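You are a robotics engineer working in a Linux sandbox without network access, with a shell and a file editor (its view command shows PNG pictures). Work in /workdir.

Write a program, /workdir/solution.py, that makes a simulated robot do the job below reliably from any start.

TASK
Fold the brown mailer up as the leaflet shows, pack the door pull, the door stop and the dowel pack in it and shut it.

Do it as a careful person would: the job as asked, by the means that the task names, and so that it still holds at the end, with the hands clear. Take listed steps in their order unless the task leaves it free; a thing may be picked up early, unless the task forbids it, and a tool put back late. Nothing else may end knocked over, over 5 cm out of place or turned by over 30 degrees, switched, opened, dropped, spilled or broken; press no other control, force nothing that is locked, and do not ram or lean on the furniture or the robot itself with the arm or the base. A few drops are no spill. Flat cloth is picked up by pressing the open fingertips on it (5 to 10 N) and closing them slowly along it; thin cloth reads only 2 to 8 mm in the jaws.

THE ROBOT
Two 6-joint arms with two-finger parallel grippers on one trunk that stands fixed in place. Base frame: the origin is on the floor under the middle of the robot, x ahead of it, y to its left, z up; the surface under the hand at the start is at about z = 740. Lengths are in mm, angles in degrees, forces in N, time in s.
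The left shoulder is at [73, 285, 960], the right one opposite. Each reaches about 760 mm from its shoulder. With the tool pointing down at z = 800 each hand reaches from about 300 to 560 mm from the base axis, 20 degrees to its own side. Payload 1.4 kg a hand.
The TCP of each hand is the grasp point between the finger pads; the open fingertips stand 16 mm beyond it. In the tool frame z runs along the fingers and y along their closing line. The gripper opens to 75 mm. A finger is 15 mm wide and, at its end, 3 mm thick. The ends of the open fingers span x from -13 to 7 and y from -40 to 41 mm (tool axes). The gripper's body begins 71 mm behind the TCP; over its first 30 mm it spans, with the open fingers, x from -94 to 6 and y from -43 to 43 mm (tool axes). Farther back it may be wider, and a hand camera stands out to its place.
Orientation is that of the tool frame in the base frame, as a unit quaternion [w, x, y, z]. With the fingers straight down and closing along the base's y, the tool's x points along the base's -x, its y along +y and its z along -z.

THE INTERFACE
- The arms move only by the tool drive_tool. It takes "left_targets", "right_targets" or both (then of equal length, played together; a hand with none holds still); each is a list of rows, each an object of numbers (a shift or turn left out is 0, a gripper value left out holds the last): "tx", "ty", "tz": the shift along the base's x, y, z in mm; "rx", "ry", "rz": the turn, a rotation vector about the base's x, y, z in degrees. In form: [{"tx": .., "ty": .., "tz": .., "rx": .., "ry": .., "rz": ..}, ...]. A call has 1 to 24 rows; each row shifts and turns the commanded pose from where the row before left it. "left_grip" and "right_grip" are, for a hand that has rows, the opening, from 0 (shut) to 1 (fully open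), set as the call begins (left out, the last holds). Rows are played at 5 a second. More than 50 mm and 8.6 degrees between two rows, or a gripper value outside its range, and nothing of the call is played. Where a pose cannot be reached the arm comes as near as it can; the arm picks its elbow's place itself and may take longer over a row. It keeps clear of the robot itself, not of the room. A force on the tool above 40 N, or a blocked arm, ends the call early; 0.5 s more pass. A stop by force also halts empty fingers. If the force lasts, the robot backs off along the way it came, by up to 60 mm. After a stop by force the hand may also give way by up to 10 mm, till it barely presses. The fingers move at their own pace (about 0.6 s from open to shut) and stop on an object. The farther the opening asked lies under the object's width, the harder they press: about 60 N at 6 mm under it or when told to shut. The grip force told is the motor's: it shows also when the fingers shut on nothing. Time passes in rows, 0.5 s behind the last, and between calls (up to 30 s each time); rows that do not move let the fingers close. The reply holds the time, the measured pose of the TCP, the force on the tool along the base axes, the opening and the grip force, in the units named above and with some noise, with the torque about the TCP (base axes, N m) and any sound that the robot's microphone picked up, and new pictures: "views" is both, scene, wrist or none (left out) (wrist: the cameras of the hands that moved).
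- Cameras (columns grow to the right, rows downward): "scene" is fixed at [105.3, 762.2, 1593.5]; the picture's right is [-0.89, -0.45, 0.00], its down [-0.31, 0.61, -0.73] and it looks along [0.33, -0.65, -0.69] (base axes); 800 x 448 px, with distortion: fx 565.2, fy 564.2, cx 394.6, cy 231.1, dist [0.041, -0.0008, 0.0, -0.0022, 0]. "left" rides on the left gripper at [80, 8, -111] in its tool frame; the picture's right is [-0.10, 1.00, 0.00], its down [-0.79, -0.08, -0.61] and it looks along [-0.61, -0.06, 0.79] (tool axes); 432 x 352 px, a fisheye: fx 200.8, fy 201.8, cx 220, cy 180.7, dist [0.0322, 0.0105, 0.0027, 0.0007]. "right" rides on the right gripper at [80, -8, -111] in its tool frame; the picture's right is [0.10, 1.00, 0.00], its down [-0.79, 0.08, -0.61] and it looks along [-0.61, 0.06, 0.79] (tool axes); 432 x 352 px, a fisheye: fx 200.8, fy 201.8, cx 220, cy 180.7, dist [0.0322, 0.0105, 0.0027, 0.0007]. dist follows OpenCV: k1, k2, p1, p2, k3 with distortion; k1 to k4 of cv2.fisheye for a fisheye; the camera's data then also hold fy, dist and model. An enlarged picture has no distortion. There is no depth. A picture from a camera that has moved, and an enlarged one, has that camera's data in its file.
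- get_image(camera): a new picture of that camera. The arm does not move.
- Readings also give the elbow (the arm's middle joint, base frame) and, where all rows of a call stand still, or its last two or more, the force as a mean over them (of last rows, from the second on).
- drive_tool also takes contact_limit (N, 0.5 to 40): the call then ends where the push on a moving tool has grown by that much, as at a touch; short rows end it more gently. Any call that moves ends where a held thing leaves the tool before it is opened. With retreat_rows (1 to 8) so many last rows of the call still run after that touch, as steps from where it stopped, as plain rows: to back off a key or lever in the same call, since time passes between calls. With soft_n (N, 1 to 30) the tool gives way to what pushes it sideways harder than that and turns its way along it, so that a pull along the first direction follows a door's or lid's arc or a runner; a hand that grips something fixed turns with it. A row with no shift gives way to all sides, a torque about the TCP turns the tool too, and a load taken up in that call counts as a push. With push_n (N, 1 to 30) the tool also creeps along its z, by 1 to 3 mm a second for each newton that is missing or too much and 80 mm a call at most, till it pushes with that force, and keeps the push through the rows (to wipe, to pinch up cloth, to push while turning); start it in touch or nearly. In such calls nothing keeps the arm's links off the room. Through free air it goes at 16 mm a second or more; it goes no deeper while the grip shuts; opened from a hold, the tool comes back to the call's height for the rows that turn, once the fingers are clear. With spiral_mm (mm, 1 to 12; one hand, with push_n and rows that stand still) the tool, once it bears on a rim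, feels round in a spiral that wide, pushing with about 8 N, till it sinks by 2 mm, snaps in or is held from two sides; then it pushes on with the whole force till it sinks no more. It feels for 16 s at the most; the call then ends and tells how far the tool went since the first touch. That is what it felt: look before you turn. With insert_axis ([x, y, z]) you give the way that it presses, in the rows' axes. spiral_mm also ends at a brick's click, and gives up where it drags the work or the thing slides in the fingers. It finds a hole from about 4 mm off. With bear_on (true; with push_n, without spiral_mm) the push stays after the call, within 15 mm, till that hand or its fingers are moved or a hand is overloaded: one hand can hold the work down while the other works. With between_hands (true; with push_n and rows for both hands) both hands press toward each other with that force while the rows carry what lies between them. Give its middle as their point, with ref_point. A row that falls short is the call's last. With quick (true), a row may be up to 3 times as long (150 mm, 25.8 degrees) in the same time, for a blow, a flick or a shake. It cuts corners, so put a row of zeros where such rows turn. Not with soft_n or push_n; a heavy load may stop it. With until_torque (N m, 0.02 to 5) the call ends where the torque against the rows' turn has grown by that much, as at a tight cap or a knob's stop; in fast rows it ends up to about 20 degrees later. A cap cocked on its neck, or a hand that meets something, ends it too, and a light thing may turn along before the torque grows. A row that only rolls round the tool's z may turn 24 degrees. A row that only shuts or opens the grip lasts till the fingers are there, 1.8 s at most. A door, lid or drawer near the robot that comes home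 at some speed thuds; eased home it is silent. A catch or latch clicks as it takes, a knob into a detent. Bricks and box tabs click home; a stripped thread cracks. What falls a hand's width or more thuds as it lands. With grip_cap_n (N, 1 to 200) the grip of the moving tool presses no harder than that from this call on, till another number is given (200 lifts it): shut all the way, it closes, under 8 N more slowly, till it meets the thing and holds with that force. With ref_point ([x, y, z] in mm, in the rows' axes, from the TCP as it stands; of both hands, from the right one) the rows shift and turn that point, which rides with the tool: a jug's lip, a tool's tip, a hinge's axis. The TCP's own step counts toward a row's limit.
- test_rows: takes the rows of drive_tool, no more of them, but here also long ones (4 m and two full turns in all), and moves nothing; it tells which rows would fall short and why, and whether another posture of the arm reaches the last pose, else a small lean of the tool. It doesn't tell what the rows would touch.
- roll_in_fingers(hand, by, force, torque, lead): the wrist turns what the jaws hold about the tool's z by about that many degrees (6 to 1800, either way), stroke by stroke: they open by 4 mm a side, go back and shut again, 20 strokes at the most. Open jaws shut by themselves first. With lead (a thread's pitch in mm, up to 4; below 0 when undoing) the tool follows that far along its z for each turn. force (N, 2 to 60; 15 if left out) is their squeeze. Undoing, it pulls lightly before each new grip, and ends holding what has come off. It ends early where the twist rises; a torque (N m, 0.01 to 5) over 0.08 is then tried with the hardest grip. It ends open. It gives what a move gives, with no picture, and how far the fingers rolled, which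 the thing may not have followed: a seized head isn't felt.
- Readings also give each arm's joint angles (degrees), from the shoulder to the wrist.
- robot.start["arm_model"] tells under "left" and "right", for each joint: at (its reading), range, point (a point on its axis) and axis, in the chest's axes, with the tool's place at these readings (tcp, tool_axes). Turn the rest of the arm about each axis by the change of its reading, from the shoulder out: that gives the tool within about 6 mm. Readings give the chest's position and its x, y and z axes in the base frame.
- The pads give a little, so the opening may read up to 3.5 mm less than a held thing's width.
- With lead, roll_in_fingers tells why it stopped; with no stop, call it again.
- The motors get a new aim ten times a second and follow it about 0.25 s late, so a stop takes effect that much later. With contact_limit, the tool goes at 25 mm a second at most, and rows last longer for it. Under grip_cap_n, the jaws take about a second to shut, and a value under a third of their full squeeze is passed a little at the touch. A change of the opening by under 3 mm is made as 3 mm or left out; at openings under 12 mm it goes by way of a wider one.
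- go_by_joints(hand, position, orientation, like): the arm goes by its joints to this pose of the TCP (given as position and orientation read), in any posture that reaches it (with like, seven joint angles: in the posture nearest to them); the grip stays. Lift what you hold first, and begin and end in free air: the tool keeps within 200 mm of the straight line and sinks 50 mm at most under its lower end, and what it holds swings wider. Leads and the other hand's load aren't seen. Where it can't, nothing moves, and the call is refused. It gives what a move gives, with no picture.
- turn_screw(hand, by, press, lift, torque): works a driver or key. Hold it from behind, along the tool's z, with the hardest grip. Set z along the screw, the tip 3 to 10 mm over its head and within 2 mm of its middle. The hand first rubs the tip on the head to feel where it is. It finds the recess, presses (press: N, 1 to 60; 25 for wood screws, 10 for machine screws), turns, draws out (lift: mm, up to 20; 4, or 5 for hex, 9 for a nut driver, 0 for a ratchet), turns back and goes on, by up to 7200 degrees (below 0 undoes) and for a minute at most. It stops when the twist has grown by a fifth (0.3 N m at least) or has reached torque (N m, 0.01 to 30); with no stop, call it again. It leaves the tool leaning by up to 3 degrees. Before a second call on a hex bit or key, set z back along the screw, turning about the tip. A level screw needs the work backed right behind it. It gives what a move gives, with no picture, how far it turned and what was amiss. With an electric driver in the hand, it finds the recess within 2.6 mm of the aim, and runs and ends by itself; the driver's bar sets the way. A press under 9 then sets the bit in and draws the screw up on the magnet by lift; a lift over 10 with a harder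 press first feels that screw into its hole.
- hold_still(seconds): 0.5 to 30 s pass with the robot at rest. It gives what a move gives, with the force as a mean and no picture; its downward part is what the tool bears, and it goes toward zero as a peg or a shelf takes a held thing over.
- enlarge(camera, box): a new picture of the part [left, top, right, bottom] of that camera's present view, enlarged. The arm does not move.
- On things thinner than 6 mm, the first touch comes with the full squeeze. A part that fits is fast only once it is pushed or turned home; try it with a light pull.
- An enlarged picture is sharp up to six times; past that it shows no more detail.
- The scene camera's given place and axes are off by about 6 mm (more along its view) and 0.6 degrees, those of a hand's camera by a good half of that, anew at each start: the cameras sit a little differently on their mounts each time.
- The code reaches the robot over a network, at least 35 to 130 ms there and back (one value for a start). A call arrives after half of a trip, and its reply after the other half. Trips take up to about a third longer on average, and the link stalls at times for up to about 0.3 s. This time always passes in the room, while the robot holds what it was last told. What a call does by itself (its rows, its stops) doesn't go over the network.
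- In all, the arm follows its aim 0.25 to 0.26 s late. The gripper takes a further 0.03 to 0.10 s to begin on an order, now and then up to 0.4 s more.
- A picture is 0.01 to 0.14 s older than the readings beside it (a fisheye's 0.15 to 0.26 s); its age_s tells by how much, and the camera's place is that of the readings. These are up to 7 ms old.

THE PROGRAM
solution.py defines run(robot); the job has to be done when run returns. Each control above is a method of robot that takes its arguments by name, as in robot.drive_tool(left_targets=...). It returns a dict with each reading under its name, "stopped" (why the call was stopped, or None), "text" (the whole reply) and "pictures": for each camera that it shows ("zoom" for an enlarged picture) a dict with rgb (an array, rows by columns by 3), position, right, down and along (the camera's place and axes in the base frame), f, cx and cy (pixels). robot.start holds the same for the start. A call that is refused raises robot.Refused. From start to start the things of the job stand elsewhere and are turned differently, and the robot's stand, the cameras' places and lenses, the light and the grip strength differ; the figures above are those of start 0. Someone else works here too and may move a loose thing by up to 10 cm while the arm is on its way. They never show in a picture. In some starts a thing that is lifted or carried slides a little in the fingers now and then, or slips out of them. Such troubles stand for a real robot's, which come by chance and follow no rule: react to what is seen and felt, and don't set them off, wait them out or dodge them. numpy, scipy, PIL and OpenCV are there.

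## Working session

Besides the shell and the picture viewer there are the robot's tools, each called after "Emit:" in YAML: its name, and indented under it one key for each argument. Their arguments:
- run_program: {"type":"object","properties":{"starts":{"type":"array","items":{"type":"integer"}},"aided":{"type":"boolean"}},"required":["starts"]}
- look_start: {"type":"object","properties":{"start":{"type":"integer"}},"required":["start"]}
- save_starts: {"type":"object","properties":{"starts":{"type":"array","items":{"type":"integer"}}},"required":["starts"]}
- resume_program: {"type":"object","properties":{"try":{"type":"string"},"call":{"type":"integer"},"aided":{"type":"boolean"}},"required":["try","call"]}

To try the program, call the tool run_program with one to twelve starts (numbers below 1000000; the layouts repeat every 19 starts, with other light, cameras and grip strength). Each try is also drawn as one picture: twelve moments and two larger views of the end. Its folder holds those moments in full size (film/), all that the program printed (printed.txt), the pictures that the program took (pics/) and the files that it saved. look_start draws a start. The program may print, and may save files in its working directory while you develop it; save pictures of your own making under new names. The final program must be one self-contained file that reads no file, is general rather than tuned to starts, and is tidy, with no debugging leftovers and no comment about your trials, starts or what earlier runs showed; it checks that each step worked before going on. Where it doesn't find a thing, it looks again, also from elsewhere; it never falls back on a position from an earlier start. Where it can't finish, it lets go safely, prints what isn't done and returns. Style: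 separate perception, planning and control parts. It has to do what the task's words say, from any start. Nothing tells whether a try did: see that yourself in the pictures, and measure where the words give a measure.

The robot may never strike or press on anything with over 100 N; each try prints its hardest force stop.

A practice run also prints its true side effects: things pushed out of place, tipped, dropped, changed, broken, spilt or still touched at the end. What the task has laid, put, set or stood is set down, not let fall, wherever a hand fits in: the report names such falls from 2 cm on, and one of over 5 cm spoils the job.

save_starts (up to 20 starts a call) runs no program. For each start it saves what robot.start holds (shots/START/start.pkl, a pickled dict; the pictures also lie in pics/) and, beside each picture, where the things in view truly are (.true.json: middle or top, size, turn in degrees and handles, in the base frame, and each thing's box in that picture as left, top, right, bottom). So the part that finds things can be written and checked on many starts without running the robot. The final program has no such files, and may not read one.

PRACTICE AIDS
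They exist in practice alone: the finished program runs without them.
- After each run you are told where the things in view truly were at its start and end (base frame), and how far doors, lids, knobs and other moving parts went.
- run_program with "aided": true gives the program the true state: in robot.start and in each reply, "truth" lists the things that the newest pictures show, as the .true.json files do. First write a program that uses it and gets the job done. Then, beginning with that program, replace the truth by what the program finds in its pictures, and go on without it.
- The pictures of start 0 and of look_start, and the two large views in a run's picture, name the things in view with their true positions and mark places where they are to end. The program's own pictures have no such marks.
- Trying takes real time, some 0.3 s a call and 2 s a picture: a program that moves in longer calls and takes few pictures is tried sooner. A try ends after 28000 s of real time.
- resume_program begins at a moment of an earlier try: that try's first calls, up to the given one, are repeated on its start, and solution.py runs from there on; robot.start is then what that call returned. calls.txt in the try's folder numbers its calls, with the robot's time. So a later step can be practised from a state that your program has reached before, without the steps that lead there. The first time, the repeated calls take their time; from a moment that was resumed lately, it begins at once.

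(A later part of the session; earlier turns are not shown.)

```bash
cd /workdir && ls && wc -l f/*.py
```

```text
a1.py
a2.py
a3.py
a4.py
a5.py
a6.py
b.sh
base.py
blk.py
build.py
check.py
ck.py
core.py
ctl.py
d.sh
d2.sh
dev.py
devf.py
devx.py
dry.py
dset.py
e1.py
e10.py
e11.py
e2.py
e3.py
e4.py
e5.py
e6.py
e7.py
e8.py
e9.py
e_self.py
e_self2.py
ed.py
f
f_091
f_099
f_old1
g.sh
g1.py
g10.py
g11.py
g12.py
g13.py
g14.py
g15.py
g16.py
g17.py
g18.py
g19.py
g2.py
g20.py
g21.py
g22.py
g23.py
g24.py
g25.py
g26.py
g27.py
g28.py
g29.py
g3.py
g30.py
g31.py
g32.py
g33.py
g34.py
g35.py
g36.py
g37.py
g38.py
g4.py
g40.py
g41.py
g42.py
g5.py
g6.py
g7.py
g8.py
g9.py
geo.py
kin.py
lag.py
mk.py
mkset.py
model.py
mont.py
motion.py
motion_new.py
opt.py
opt2.py
ov.py
pics
pv.py
rc.py
runs
s.sh
s17.py
shots
sight.py
solution.py
start0
steps.py
sv.py
t1.py
t2.py
t_b.py
t_e.py
t_h.py
t_n.py
t_p.py
t_pk.py
t_r.py
t_r2.py
t_s.py
t_s2.py
t_s3.py
t_s4.py
t_s5.py
t_s6.py
t_s7.py
t_sl.py
t_sq.py
t_tk.py
t_tq.py
t_w.py
t_w2.py
t_y.py
tab.py
tape.py
tev.py
tfit.py
tmap.py
tmp
tp.py
tplan.py
tplan2.py
tplan3.py
tsr.py
tv.py
tv2.py
tz.py
v.sh
v1.py
vis.py
wset.py
x1.py
x10.py
x11.py
x12.py
x2.py
x3.py
x4.py
x5.py
x6.py
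x7.py
x8.py
x9.py
y1.py
y2.py
y3.py
y4.py
y5.py
y6.py
y7.py
y8.py
y9.py
z1.py
z2.py
   230 f/bench.py
   361 f/control.py
   136 f/geometry.py
   743 f/job.py
   212 f/models.py
   631 f/perception.py
   546 f/planning.py
  2859 total
```

```bash
cd /workdir && cat y6.py && echo ------- && cat y7.py && ls runs | tail -80 | tr '\n' ' '
```

```text
def wing_pose(b,a,phi=47,u=143,v=222):
    s=-a.side;p,fr=b.on(a.name+' wing',s*u,v);e1,e2=s*fr[:,0],fr[:,1]
    return p,axes(-(cos(phi)*e1+sin(phi)*e2),sin(phi)*e1-cos(phi)*e2)
def wings(H):
    def st(tag):
        for a in H.arms:H.show(a,tag)
        H.look('right',take=False)
    for a in H.arms:
        p,r=wing_pose(H.box,a);a.use();a.open(32);H.travel(a,p-55*r[:,2],r);H.go()
    for a in H.arms:a.line(*wing_pose(H.box,a),speed=60)
    H.go(still=1)
    for a in H.arms:a.open(0)
    H.go(still=5,grip_cap_n=20);st('gripped')
    for part in([(w,0) for w in np.linspace(0,96,17)[1:]],[(96,l) for l in np.linspace(0,39,11)[1:]]):
        for w,l in part:
            H.box=H.box.folded({'left wing':w,'right wing':w,'lid':l})
            for a in H.arms:a.line(*wing_pose(H.box,a),speed=200,spin=45)
        H.go(still=2);st((w,l))
    def move(dx,w,l,rows):
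        b=H.box;H.box=Mailer(b.x+dx,b.y+dx/2,b.yaw+abs(dx)/12,{**b.folds,'left wing':w,'right wing':w,'lid':l})
        for a in H.arms:a.line(*wing_pose(H.box,a),rows=rows)
    move(30,92,42,6);H.go(still=30);st('peak');move(-5,88,36,3);move(-5,84,29,4);H.go(still=3);st('eased')
    for a in H.arms:a.open(22)
    H.go(still=3);st('open')
    for a in H.arms:p,r=a.planned();a.line(p-27*r[:,2]+5*UP,speed=80);a.line(p-30*r[:,2]+30*UP+way(H,a,(70,0,0)),turn(H.box.rot@U,-12)@r,speed=80)
    H.go();H.look('right');H.look('scene')
TUCKH=[(17,hand(148,62,-10)),(60,hand(124,68,-45)),(110,hand(120,66,-52)),(180,hand(104,36,-62))]
def tuck_pose(H,lid,a,r,off,fn,ft):
    p,fr=H.box.folded({'lid':lid,'tuck':a}).on('tuck',10,261.4+r,off)
    return p,H.box.rot@blend(TUCKH,lid+a),fn*fr[:,2]+ft*fr[:,1]
def follow(H,R,o,keys,step=6):
    keys=np.array(keys,float)
    for k0,k1 in zip(keys,keys[1:]):
        n=1+int(np.abs(k1-k0)[:2].sum()/step)
        for f in np.arange(1,n+1)/n:
            p,r,F=tuck_pose(H,*(k0+f*(k1-k0)));R.line(p,r,F)
            while len(o.queue)<len(R.queue):o.brace(-F,p)
def tuck(H):
    L,R=H.arms;b=H.box;l0=b.folds['lid']
    def st(tag):H.show(R,tag);H.look('right',take=False);H.look('left',take=False)
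    L.use();L.open(0);H.travel(L,b.point((-112,-25,100)),b.rot@axes(slope(0,50),-V));H.go()
    R.use();R.open(0);p,r,f=tuck_pose(H,l0,0,56,30,0,0);H.travel(R,p,r);H.go()
    L.line(b.point((-104.5,-25,86)),speed=60);H.settle(L);L.line(b.point((-104.5,-25,77)),speed=20);L.line(force=-10*UP,rows=3);L.brace();H.go();H.show(L);H.look('left',take=False)
    for keys in([(l0,0,56,30,0,0),(l0,0,56,4,0,0),(l0+6,4,56,3,.3,0),(42,10,56,3,.6,0)],[(42,10,56,3,.6,0),(50,25,56,3,1.2,-1)],[(50,25,56,3,1.2,-1),(51,55,56,3,1.7,-1)],[(51,55,56,3,1.7,-1),(50,105,56,3,2,.3)]):
        follow(H,R,L,keys);H.go(still=1);st(keys[-1][:2])
    follow(H,R,L,[(50,105,56,3,2,.3),(46,70,56,4,0,0),(34,45,56,4,0,0),(30,35,56,15,0,0),(30,35,40,15,0,0)],10);H.go(still=1);st('back')
    for keys in([(30,35,40,15,0,0),(32,45,40,3,0,0),(46,60,40,3,.8,0),(50,90,40,3,2.3,0),(52,114,40,3,3,1)],[(52,114,40,3,3,1),(70,112,40,3,2.8,1.5)]):
        follow(H,R,L,keys,5);H.go(still=1);st(keys[-1][:2])
    p,r=R.planned();R.line(p-50*r[:,2],force=NO_FORCE,speed=60);L.brace();H.go(still=1);H.look('right')
    L.line(force=NO_FORCE,rows=3);p,r=L.planned();L.line(p-60*r[:,2]);H.go();H.look('left');H.look('scene')
    if 'DRY' in globals():H.expect(lid=68,tuck=100)
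def shut(H):
    L,R=H.arms;b=H.box;l0=b.folds['lid'];rot=b.rot@hand(130,70,0)
    on=lambda l,off:b.folded({'lid':l}).on('lid',0,137+105,off)[0]
    H.travel(R,on(l0,40),rot);R.line(on(l0,4),speed=60)
    for l in np.linspace(l0,91,6)[1:]:R.line(on(l,2),force=-2.5*UP,speed=40)
    H.go(still=2);H.show(R);H.look('right',take=False)
    R.line(force=-7*UP,rows=3);H.go(still=2);H.show(R);H.look('right',take=False)
    R.line(force=NO_FORCE,rows=3);R.line(on(90,70),speed=60);H.go(still=3);H.look('right',take=False);dwell(H,5);H.look('right')
def run(robot):
    H=part5(robot);H.look('right');wings(H);tuck(H);shut(H)
-------
LIDH=[(30,hand(175,62,54)),(90,hand(180,66,50))]
def wings(H):
    L,R=H.arms
    def st(tag):
        for a in H.arms:H.show(a,tag)
        H.look('right',take=False)
    for a in H.arms:
        p,r=wing_pose(H.box,a);a.use();a.open(32);H.travel(a,p-55*r[:,2],r);H.go()
    for a in H.arms:a.line(*wing_pose(H.box,a),speed=60)
    H.go(still=1)
    for a in H.arms:a.open(0)
    H.go(still=5,grip_cap_n=20);st('gripped')
    for part in([(w,0) for w in np.linspace(0,96,17)[1:]],[(96,l) for l in np.linspace(0,39,11)[1:]]):
        for w,l in part:
            H.box=H.box.folded({'left wing':w,'right wing':w,'lid':l})
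            for a in H.arms:a.line(*wing_pose(H.box,a),speed=200,spin=45)
        H.go(still=2);st((w,l))
    b=H.box;H.box=b=Mailer(b.x+28,b.y+14,b.yaw,{**b.folds,'left wing':90,'right wing':90,'lid':40})
    for a in H.arms:a.line(*wing_pose(H.box,a),rows=6)
    H.go(still=3);st('peak')
    def leave(a):
        a.open(22);H.go(still=3);H.look('right',take=False);p,r=a.planned();a.line(p-27*r[:,2]+5*UP,speed=80);a.line(p-30*r[:,2]+30*UP+way(H,a,(70,0,0)),turn(H.box.rot@U,-12)@r,speed=80);H.go()
    on=lambda l,off:(b.folded({'lid':l}).on('lid',5,137+98,off)[0],b.rot@blend(LIDH,l))
    L.brace();leave(R);H.look('right',take=False)
    R.open(0);H.travel(R,*on(38,30));R.line(*on(38,2),speed=50);H.go(still=1);H.show(R,'behind');H.look('right',take=False)
    leave(L);H.look('left',take=False)
    for part in(np.linspace(38,62,5),np.linspace(62,88,6)):
        for l in part[1:]:R.line(*on(l,2),-1.5*UP,speed=60)
        H.go(still=1);H.show(R,l);H.look('right',take=False)
    R.line(force=-9*UP,rows=3);H.go(still=2);H.show(R,'down');H.look('right',take=False)
    d=np.array([400-b.x,40-b.y,0]);R.line(R.planned()[0]+d,force=-9*UP+4.5*unit(d),speed=60);R.line(force=-9*UP,rows=1);H.go(still=2);H.show(R,'dragged');H.look('right',take=False)
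    H.box=b=Mailer(400,40,b.yaw,b.folds);R.line(force=NO_FORCE,rows=3);R.line(*on(55,25),speed=60);R.line(on(55,25)[0]+b.rot@[100,0,30]);H.go(still=2);H.expect(lid=58);H.look('right');H.look('scene')
TUCKH=[(45,hand(160,64,-37)),(110,hand(140,48,-63)),(180,hand(120,40,-63))]
def tuck_pose(H,lid,a,r,off,fn,ft):
    p,fr=H.box.folded({'lid':lid,'tuck':a}).on('tuck',0,261.4+r,off)
    return p,H.box.rot@blend(TUCKH,lid+a),fn*fr[:,2]+ft*fr[:,1]
def stop_pose(b,back,up=0):return b.point((0,72.5+back,57+up)),b.rot@turn(V,-24)@turn(U,-3)@axes(-UP,-V)
def tuck(H):
    L,R=H.arms;b=H.box;l0=b.folds['lid']
    def st(tag):H.show(R,tag);H.show(L);H.look('right',take=False)
    L.use();L.open(62);H.travel(L,*stop_pose(b,22));H.go();H.box=b=Mailer(*b.point((0,-8,0))[:2],b.yaw,b.folds);L.line(*stop_pose(b,0),speed=40);H.go(still=1);H.show(L,'stop');H.look('left',take=False)
    R.use();R.open(0);p,r,f=tuck_pose(H,l0-6,0,48,20,0,0);H.travel(R,p,r);L.brace();H.go()
    K=[(l0-6,0,48,20,0,0),(l0-2,0,48,3,0,0),(72,12,48,3,1,-.3),(77,45,48,3,1.9,-.6),(70,70,47,3,2.6,-1),(60,88,45,3,3.2,-1.2),(55,100,45,3,3.6,-1.2),(54,115,44,3,4.2,-.5),(67,115,43,3,4.2,1.2)]
    for i,j in((0,2),(2,3),(3,4),(4,5),(5,6),(6,7),(7,8)):
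        follow(H,R,L,K[i:j+1],5);H.go(still=1);st(K[j][:2])
    p,r=R.planned();R.line(p-10*r[:,2],force=NO_FORCE,rows=3);R.line(p-60*r[:,2],speed=80);L.brace();H.go(still=1);H.expect(lid=67,tuck=100);H.look('right')
    L.line(*stop_pose(b,15),speed=60);L.line(stop_pose(b,15,100)[0]+b.rot@[-100,0,0]);H.go();H.look('left');H.look('scene')
def shut(H):
    L,R=H.arms;b=H.box;l0=b.folds['lid']
    on=lambda l,off:(b.folded({'lid':l}).on('lid',0,137+100,off)[0],b.rot@blend(LIDH,l))
    H.travel(R,*on(l0,30));R.line(*on(l0,4),speed=60)
    for l in np.linspace(l0,91,6)[1:]:R.line(*on(l,2),force=-3*UP,speed=40)
    H.go(still=2);H.show(R);H.look('right',take=False)
    R.line(force=-9*UP,rows=3);H.go(still=2);H.show(R);H.look('right',take=False)
    R.line(force=NO_FORCE,rows=3);R.line(*on(90,70),speed=60);H.go(still=3);H.look('right',take=False);dwell(H,10);H.look('right');H.look('scene')
065_start13 066_start13 067_start13 068_start13 069_start13 070_start13 071_start13 072_start13 073_start13 074_start13 075_start13 076_start13 077_start13 078_start13 079_start13 080_start13 081_start13 082_start13 083_start13 084_start0 084_start1 084_start10 084_start11 084_start2 084_start3 084_start4 084_start5 084_start6 084_start7 084_start8 084_start9 085_start12 085_start13 085_start14 085_start15 085_start16 085_start17 085_start18 086_start13 087_start0 087_start10 087_start13 087_start16 087_start2 088_start19 088_start21 088_start25 088_start28 088_start29 088_start30 088_start32 088_start35 089_start0 089_start1 090_start0 090_start1 091_start19 091_start21 091_start25 091_start28 091_start29 091_start30 091_start32 091_start35 092_start28 093_start21 094_start32 095_start28 096_start25 097_start21 098_start30 099_start20 099_start22 099_start23 099_start24 099_start27 099_start33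 100_start24 101_start20 102_start20 
```

```bash
cd /workdir && grep -n "^def \|^class \|^    def " f/job.py && sed -n '/def close_box/,$p' f/job.py
```

```text
6:class Job(Bench):
9:    def __init__(self, robot):
13:    def steps(self):
31:    def attempt(self, step, panels):
41:    def recover(self, panels):
56:    def look_round(self):
65:    def ground(self):
73:    def in_the_way(self, ware):
76:    def clear_away(self, name):
82:    def within_reach(self, name):
93:    def drag(self, arm, ware, shift, rot):
108:    def park(self, ware):
113:    def pack(self, name):
137:    def way_in(self, ware):
142:    def transfer(self, arm, ware, way):
157:    def put_back(self, arm, ware, way):
168:    def take(self, arm, ware, way):
198:    def holds(arm, ware):
201:    def set_down(self, arm, ware, way, lean):
222:    def slide_blank(self, tolerance=24):
236:    def stroke(self, nooks, path):
271:    def lift_wall(self, wall):
315:    def sweep(self, arm, push, box, start, end, like=None):
323:    def hold_base(self, arm, wall, force):
336:    def fold_back_wall(self):
382:    def fold_front_wall(self):
413:    def hold_wall(self, arm, spot):
427:    def bring_back(self, spot, tolerance):
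437:    def grip_wall(self, arm, way=None):
445:    def carry_to(self, spot):
451:    def let_go_of_wall(self):
458:    def fold_ear(self, arm, wall):
481:    def right_back_wall(self, arm):
500:    def rolled(self, arm):
504:    def fold_side(self, arm):
512:    def roll_side(self, arm):
563:    def rub_side(self, arm):
578:    def click_side(self, arm):
599:    def close_box(self):
611:    def inspect_lid(self):
615:    def leave_wing(self, arm):
622:    def fold_wings(self):
649:    def carry_by_tuck(self):
664:    def fold_tuck(self):
716:    def press_lid(self):
734:def run(robot):
    def close_box(self):
        self.expect()
        folds = self.inspect_lid().folds
        if folds['lid'] < 48:
            self.bring_back('right side', 30)
            self.fold_wings()
        if folds['tuck'] < 25:
            self.carry_by_tuck()
        if not tuck_inside(self.box):
            self.fold_tuck()
        self.press_lid()

    def inspect_lid(self):
        """Look at the box from its side, since from the front an open lid has much the outline of a shut one."""
        return self.inspect(self.left, 'lid', facing=self.box.yaw)

    def leave_wing(self, arm):
        self.release(arm, 22, 0)
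        arm.shift(5 * UP, 27, speed=80)
        arm.shift(Half(self.box, arm.side).way(70, 0, 30), 30,
                  rot=turn(self.box.rot @ U, -12) @ arm.planned()[1], speed=80)
        self.go()

    def fold_wings(self):
        """Fold both wings and lower the lid till they are inside; the left hand keeps hold of its wing."""
        left, right = self.arms
        box, wings = self.box, {arm: f'{arm.name} wing' for arm in self.arms}
        for arm in (right, left):
            self.approach(arm, *wing_grip(box, arm), 32)
            self.go()
        box = self.glance(left)
        for arm in self.arms:
            arm.line(*wing_grip(box, arm), speed=60)
        self.go(still=1)
        self.nip(self.arms, 20)
        self.lead(wings, box.folded(wings_at(96, box.folds['lid'])), 16, ease=False)
        self.go(still=2)
        self.lead(wings, box.folded(wings_at(96, 39)), 10, ease=False)
        self.go(still=2)
        for arm in self.arms:
            arm.shift(4 * UP, rows=3)
        self.lead(wings, self.layout.spots['handover'].folded({**box.folds, **wings_at(90, 40)}), 16)
        for arm in self.arms:
            arm.shift(-4 * UP, force=-2.5 * UP, rows=3)
        self.go(still=3)
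        left.brace()
        self.go()
        self.leave_wing(right)
        self.doubt({'lid': 10})

    def carry_by_tuck(self):
        """Take the lid by the end of its tuck, and turn the box so that the left hand can get at the tuck's side."""
        left, right = self.arms
        self.approach(right, *tuck_end_grip(self.box), 34, 45)
        box = self.glance(right)
        right.line(*tuck_end_grip(box), speed=60)
        self.go(still=1)
        self.nip([right], 20)
        if left.gripping:
            self.leave_wing(left)
        self.lead({right: 'tuck'}, box.folded({'lid': 62, 'tuck': 0}), 8)
        self.go(still=3)
        self.lead({right: 'tuck'}, self.layout.spots['tuck'].folded({**box.folds, 'lid': 79, 'tuck': 0}), 20)
        self.go(still=3)

    def fold_tuck(self):
        """Fold the tuck by its side against a fingertip on the lid, and bring it in behind the front wall."""
        left, right = self.arms
        box = self.box
        if not right.gripping:
            self.rest(right)
        self.approach(left, *tuck_side_grip(box), 30, 45)
        if right.gripping:
            place = riding(tuck_side_grip(box), right.planned()[::-1], right.pose()[::-1])[0]
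        else:
            box = self.glance(left)
            place = tuck_side_grip(box)[0]
        left.line(place - 45 * left.planned()[1][:, 2])
        self.settle(left)
        left.line(place, speed=50)
        self.go(still=2)
        self.nip([left], FIRM)
        if right.gripping:
            self.release(right, 22, 36)
            self.go()
        left.line(*tuck_side_grip(box), rows=2)
        place, rot, into = lid_touch(box, -15, 36, 2)
        self.approach(right, place, rot, 0, 40)
        right.line(place + 8 * UP, speed=60)
        right.line(place, speed=20)
        right.line(force=3 * into, rows=3)
        self.go(still=1)
        path = tuck_path(box)
        for first, last in zip(path, path[1:]):
            rows = 9 if np.abs(last - first).max() > 12 else 6
            for i in range(1, rows + 1):
                lid, tuck, pull, hold = first + i / rows * (last - first)
                state = box.folded({'lid': lid, 'tuck': tuck})
                place, rot, into = lid_touch(state, -15, 36, 2)
                right.line(place, rot, hold * into)
                left.line(*tuck_side_grip(state), -pull * into, spin=60)
                if i % 3 == 0:
                    self.go(still=1)
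                    left.stiffen()
        left.line(*tuck_side_grip(box.folded({'lid': 65, 'tuck': 101})), rows=3)
        left.relax()
        right.line(force=2 * into, rows=5)
        self.go(still=2)
        left.open(12)
        self.go(still=3)
        left.shift(back=40, speed=60)
        self.go(still=2)
        right.relax(2)
        right.shift(back=60)
        self.go()
        self.expect({'lid': 66, 'tuck': 102}, 25, 20)

    def press_lid(self):
        right, box = self.right, self.inspect_lid()
        require(tuck_inside(box), 'the tuck did not go in')
        start = min(box.folds['lid'] - 6, 70)
        self.travel(right, *lid_touch(box.folded({'lid': start}), 0, 100, 20)[:2])
        for lid in np.linspace(start, 91, 7):
            right.line(lid_touch(box.folded({'lid': lid}), 0, 100, 1.5)[0], force=-3 * UP, speed=40)
        right.line(force=-9 * UP, rows=3)
        self.go(still=3)
        short = right.pose()[0][2] - right.planned()[0][2]
        right.relax()
        right.shift(70 * UP, speed=60)
        self.go()
        self.expect({'lid': 90, 'tuck': 90}, 30)
        require(short < 6, 'the lid does not go down')
        require(self.inspect_lid().folds['lid'] > 83, 'the lid did not stay shut')


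def run(robot):
    job = Job(robot)
    steps = job.steps()
    for i, (what, step, panels) in enumerate(steps):
        trouble = job.attempt(step, panels)
        if trouble:
            print(f'Stopped, because {trouble}. Not done: ' + '; '.join(what for what, _, _ in steps[i:]) + '.')
            return
    job.recover([])
    print('The mailer is folded, packed and shut.')
```

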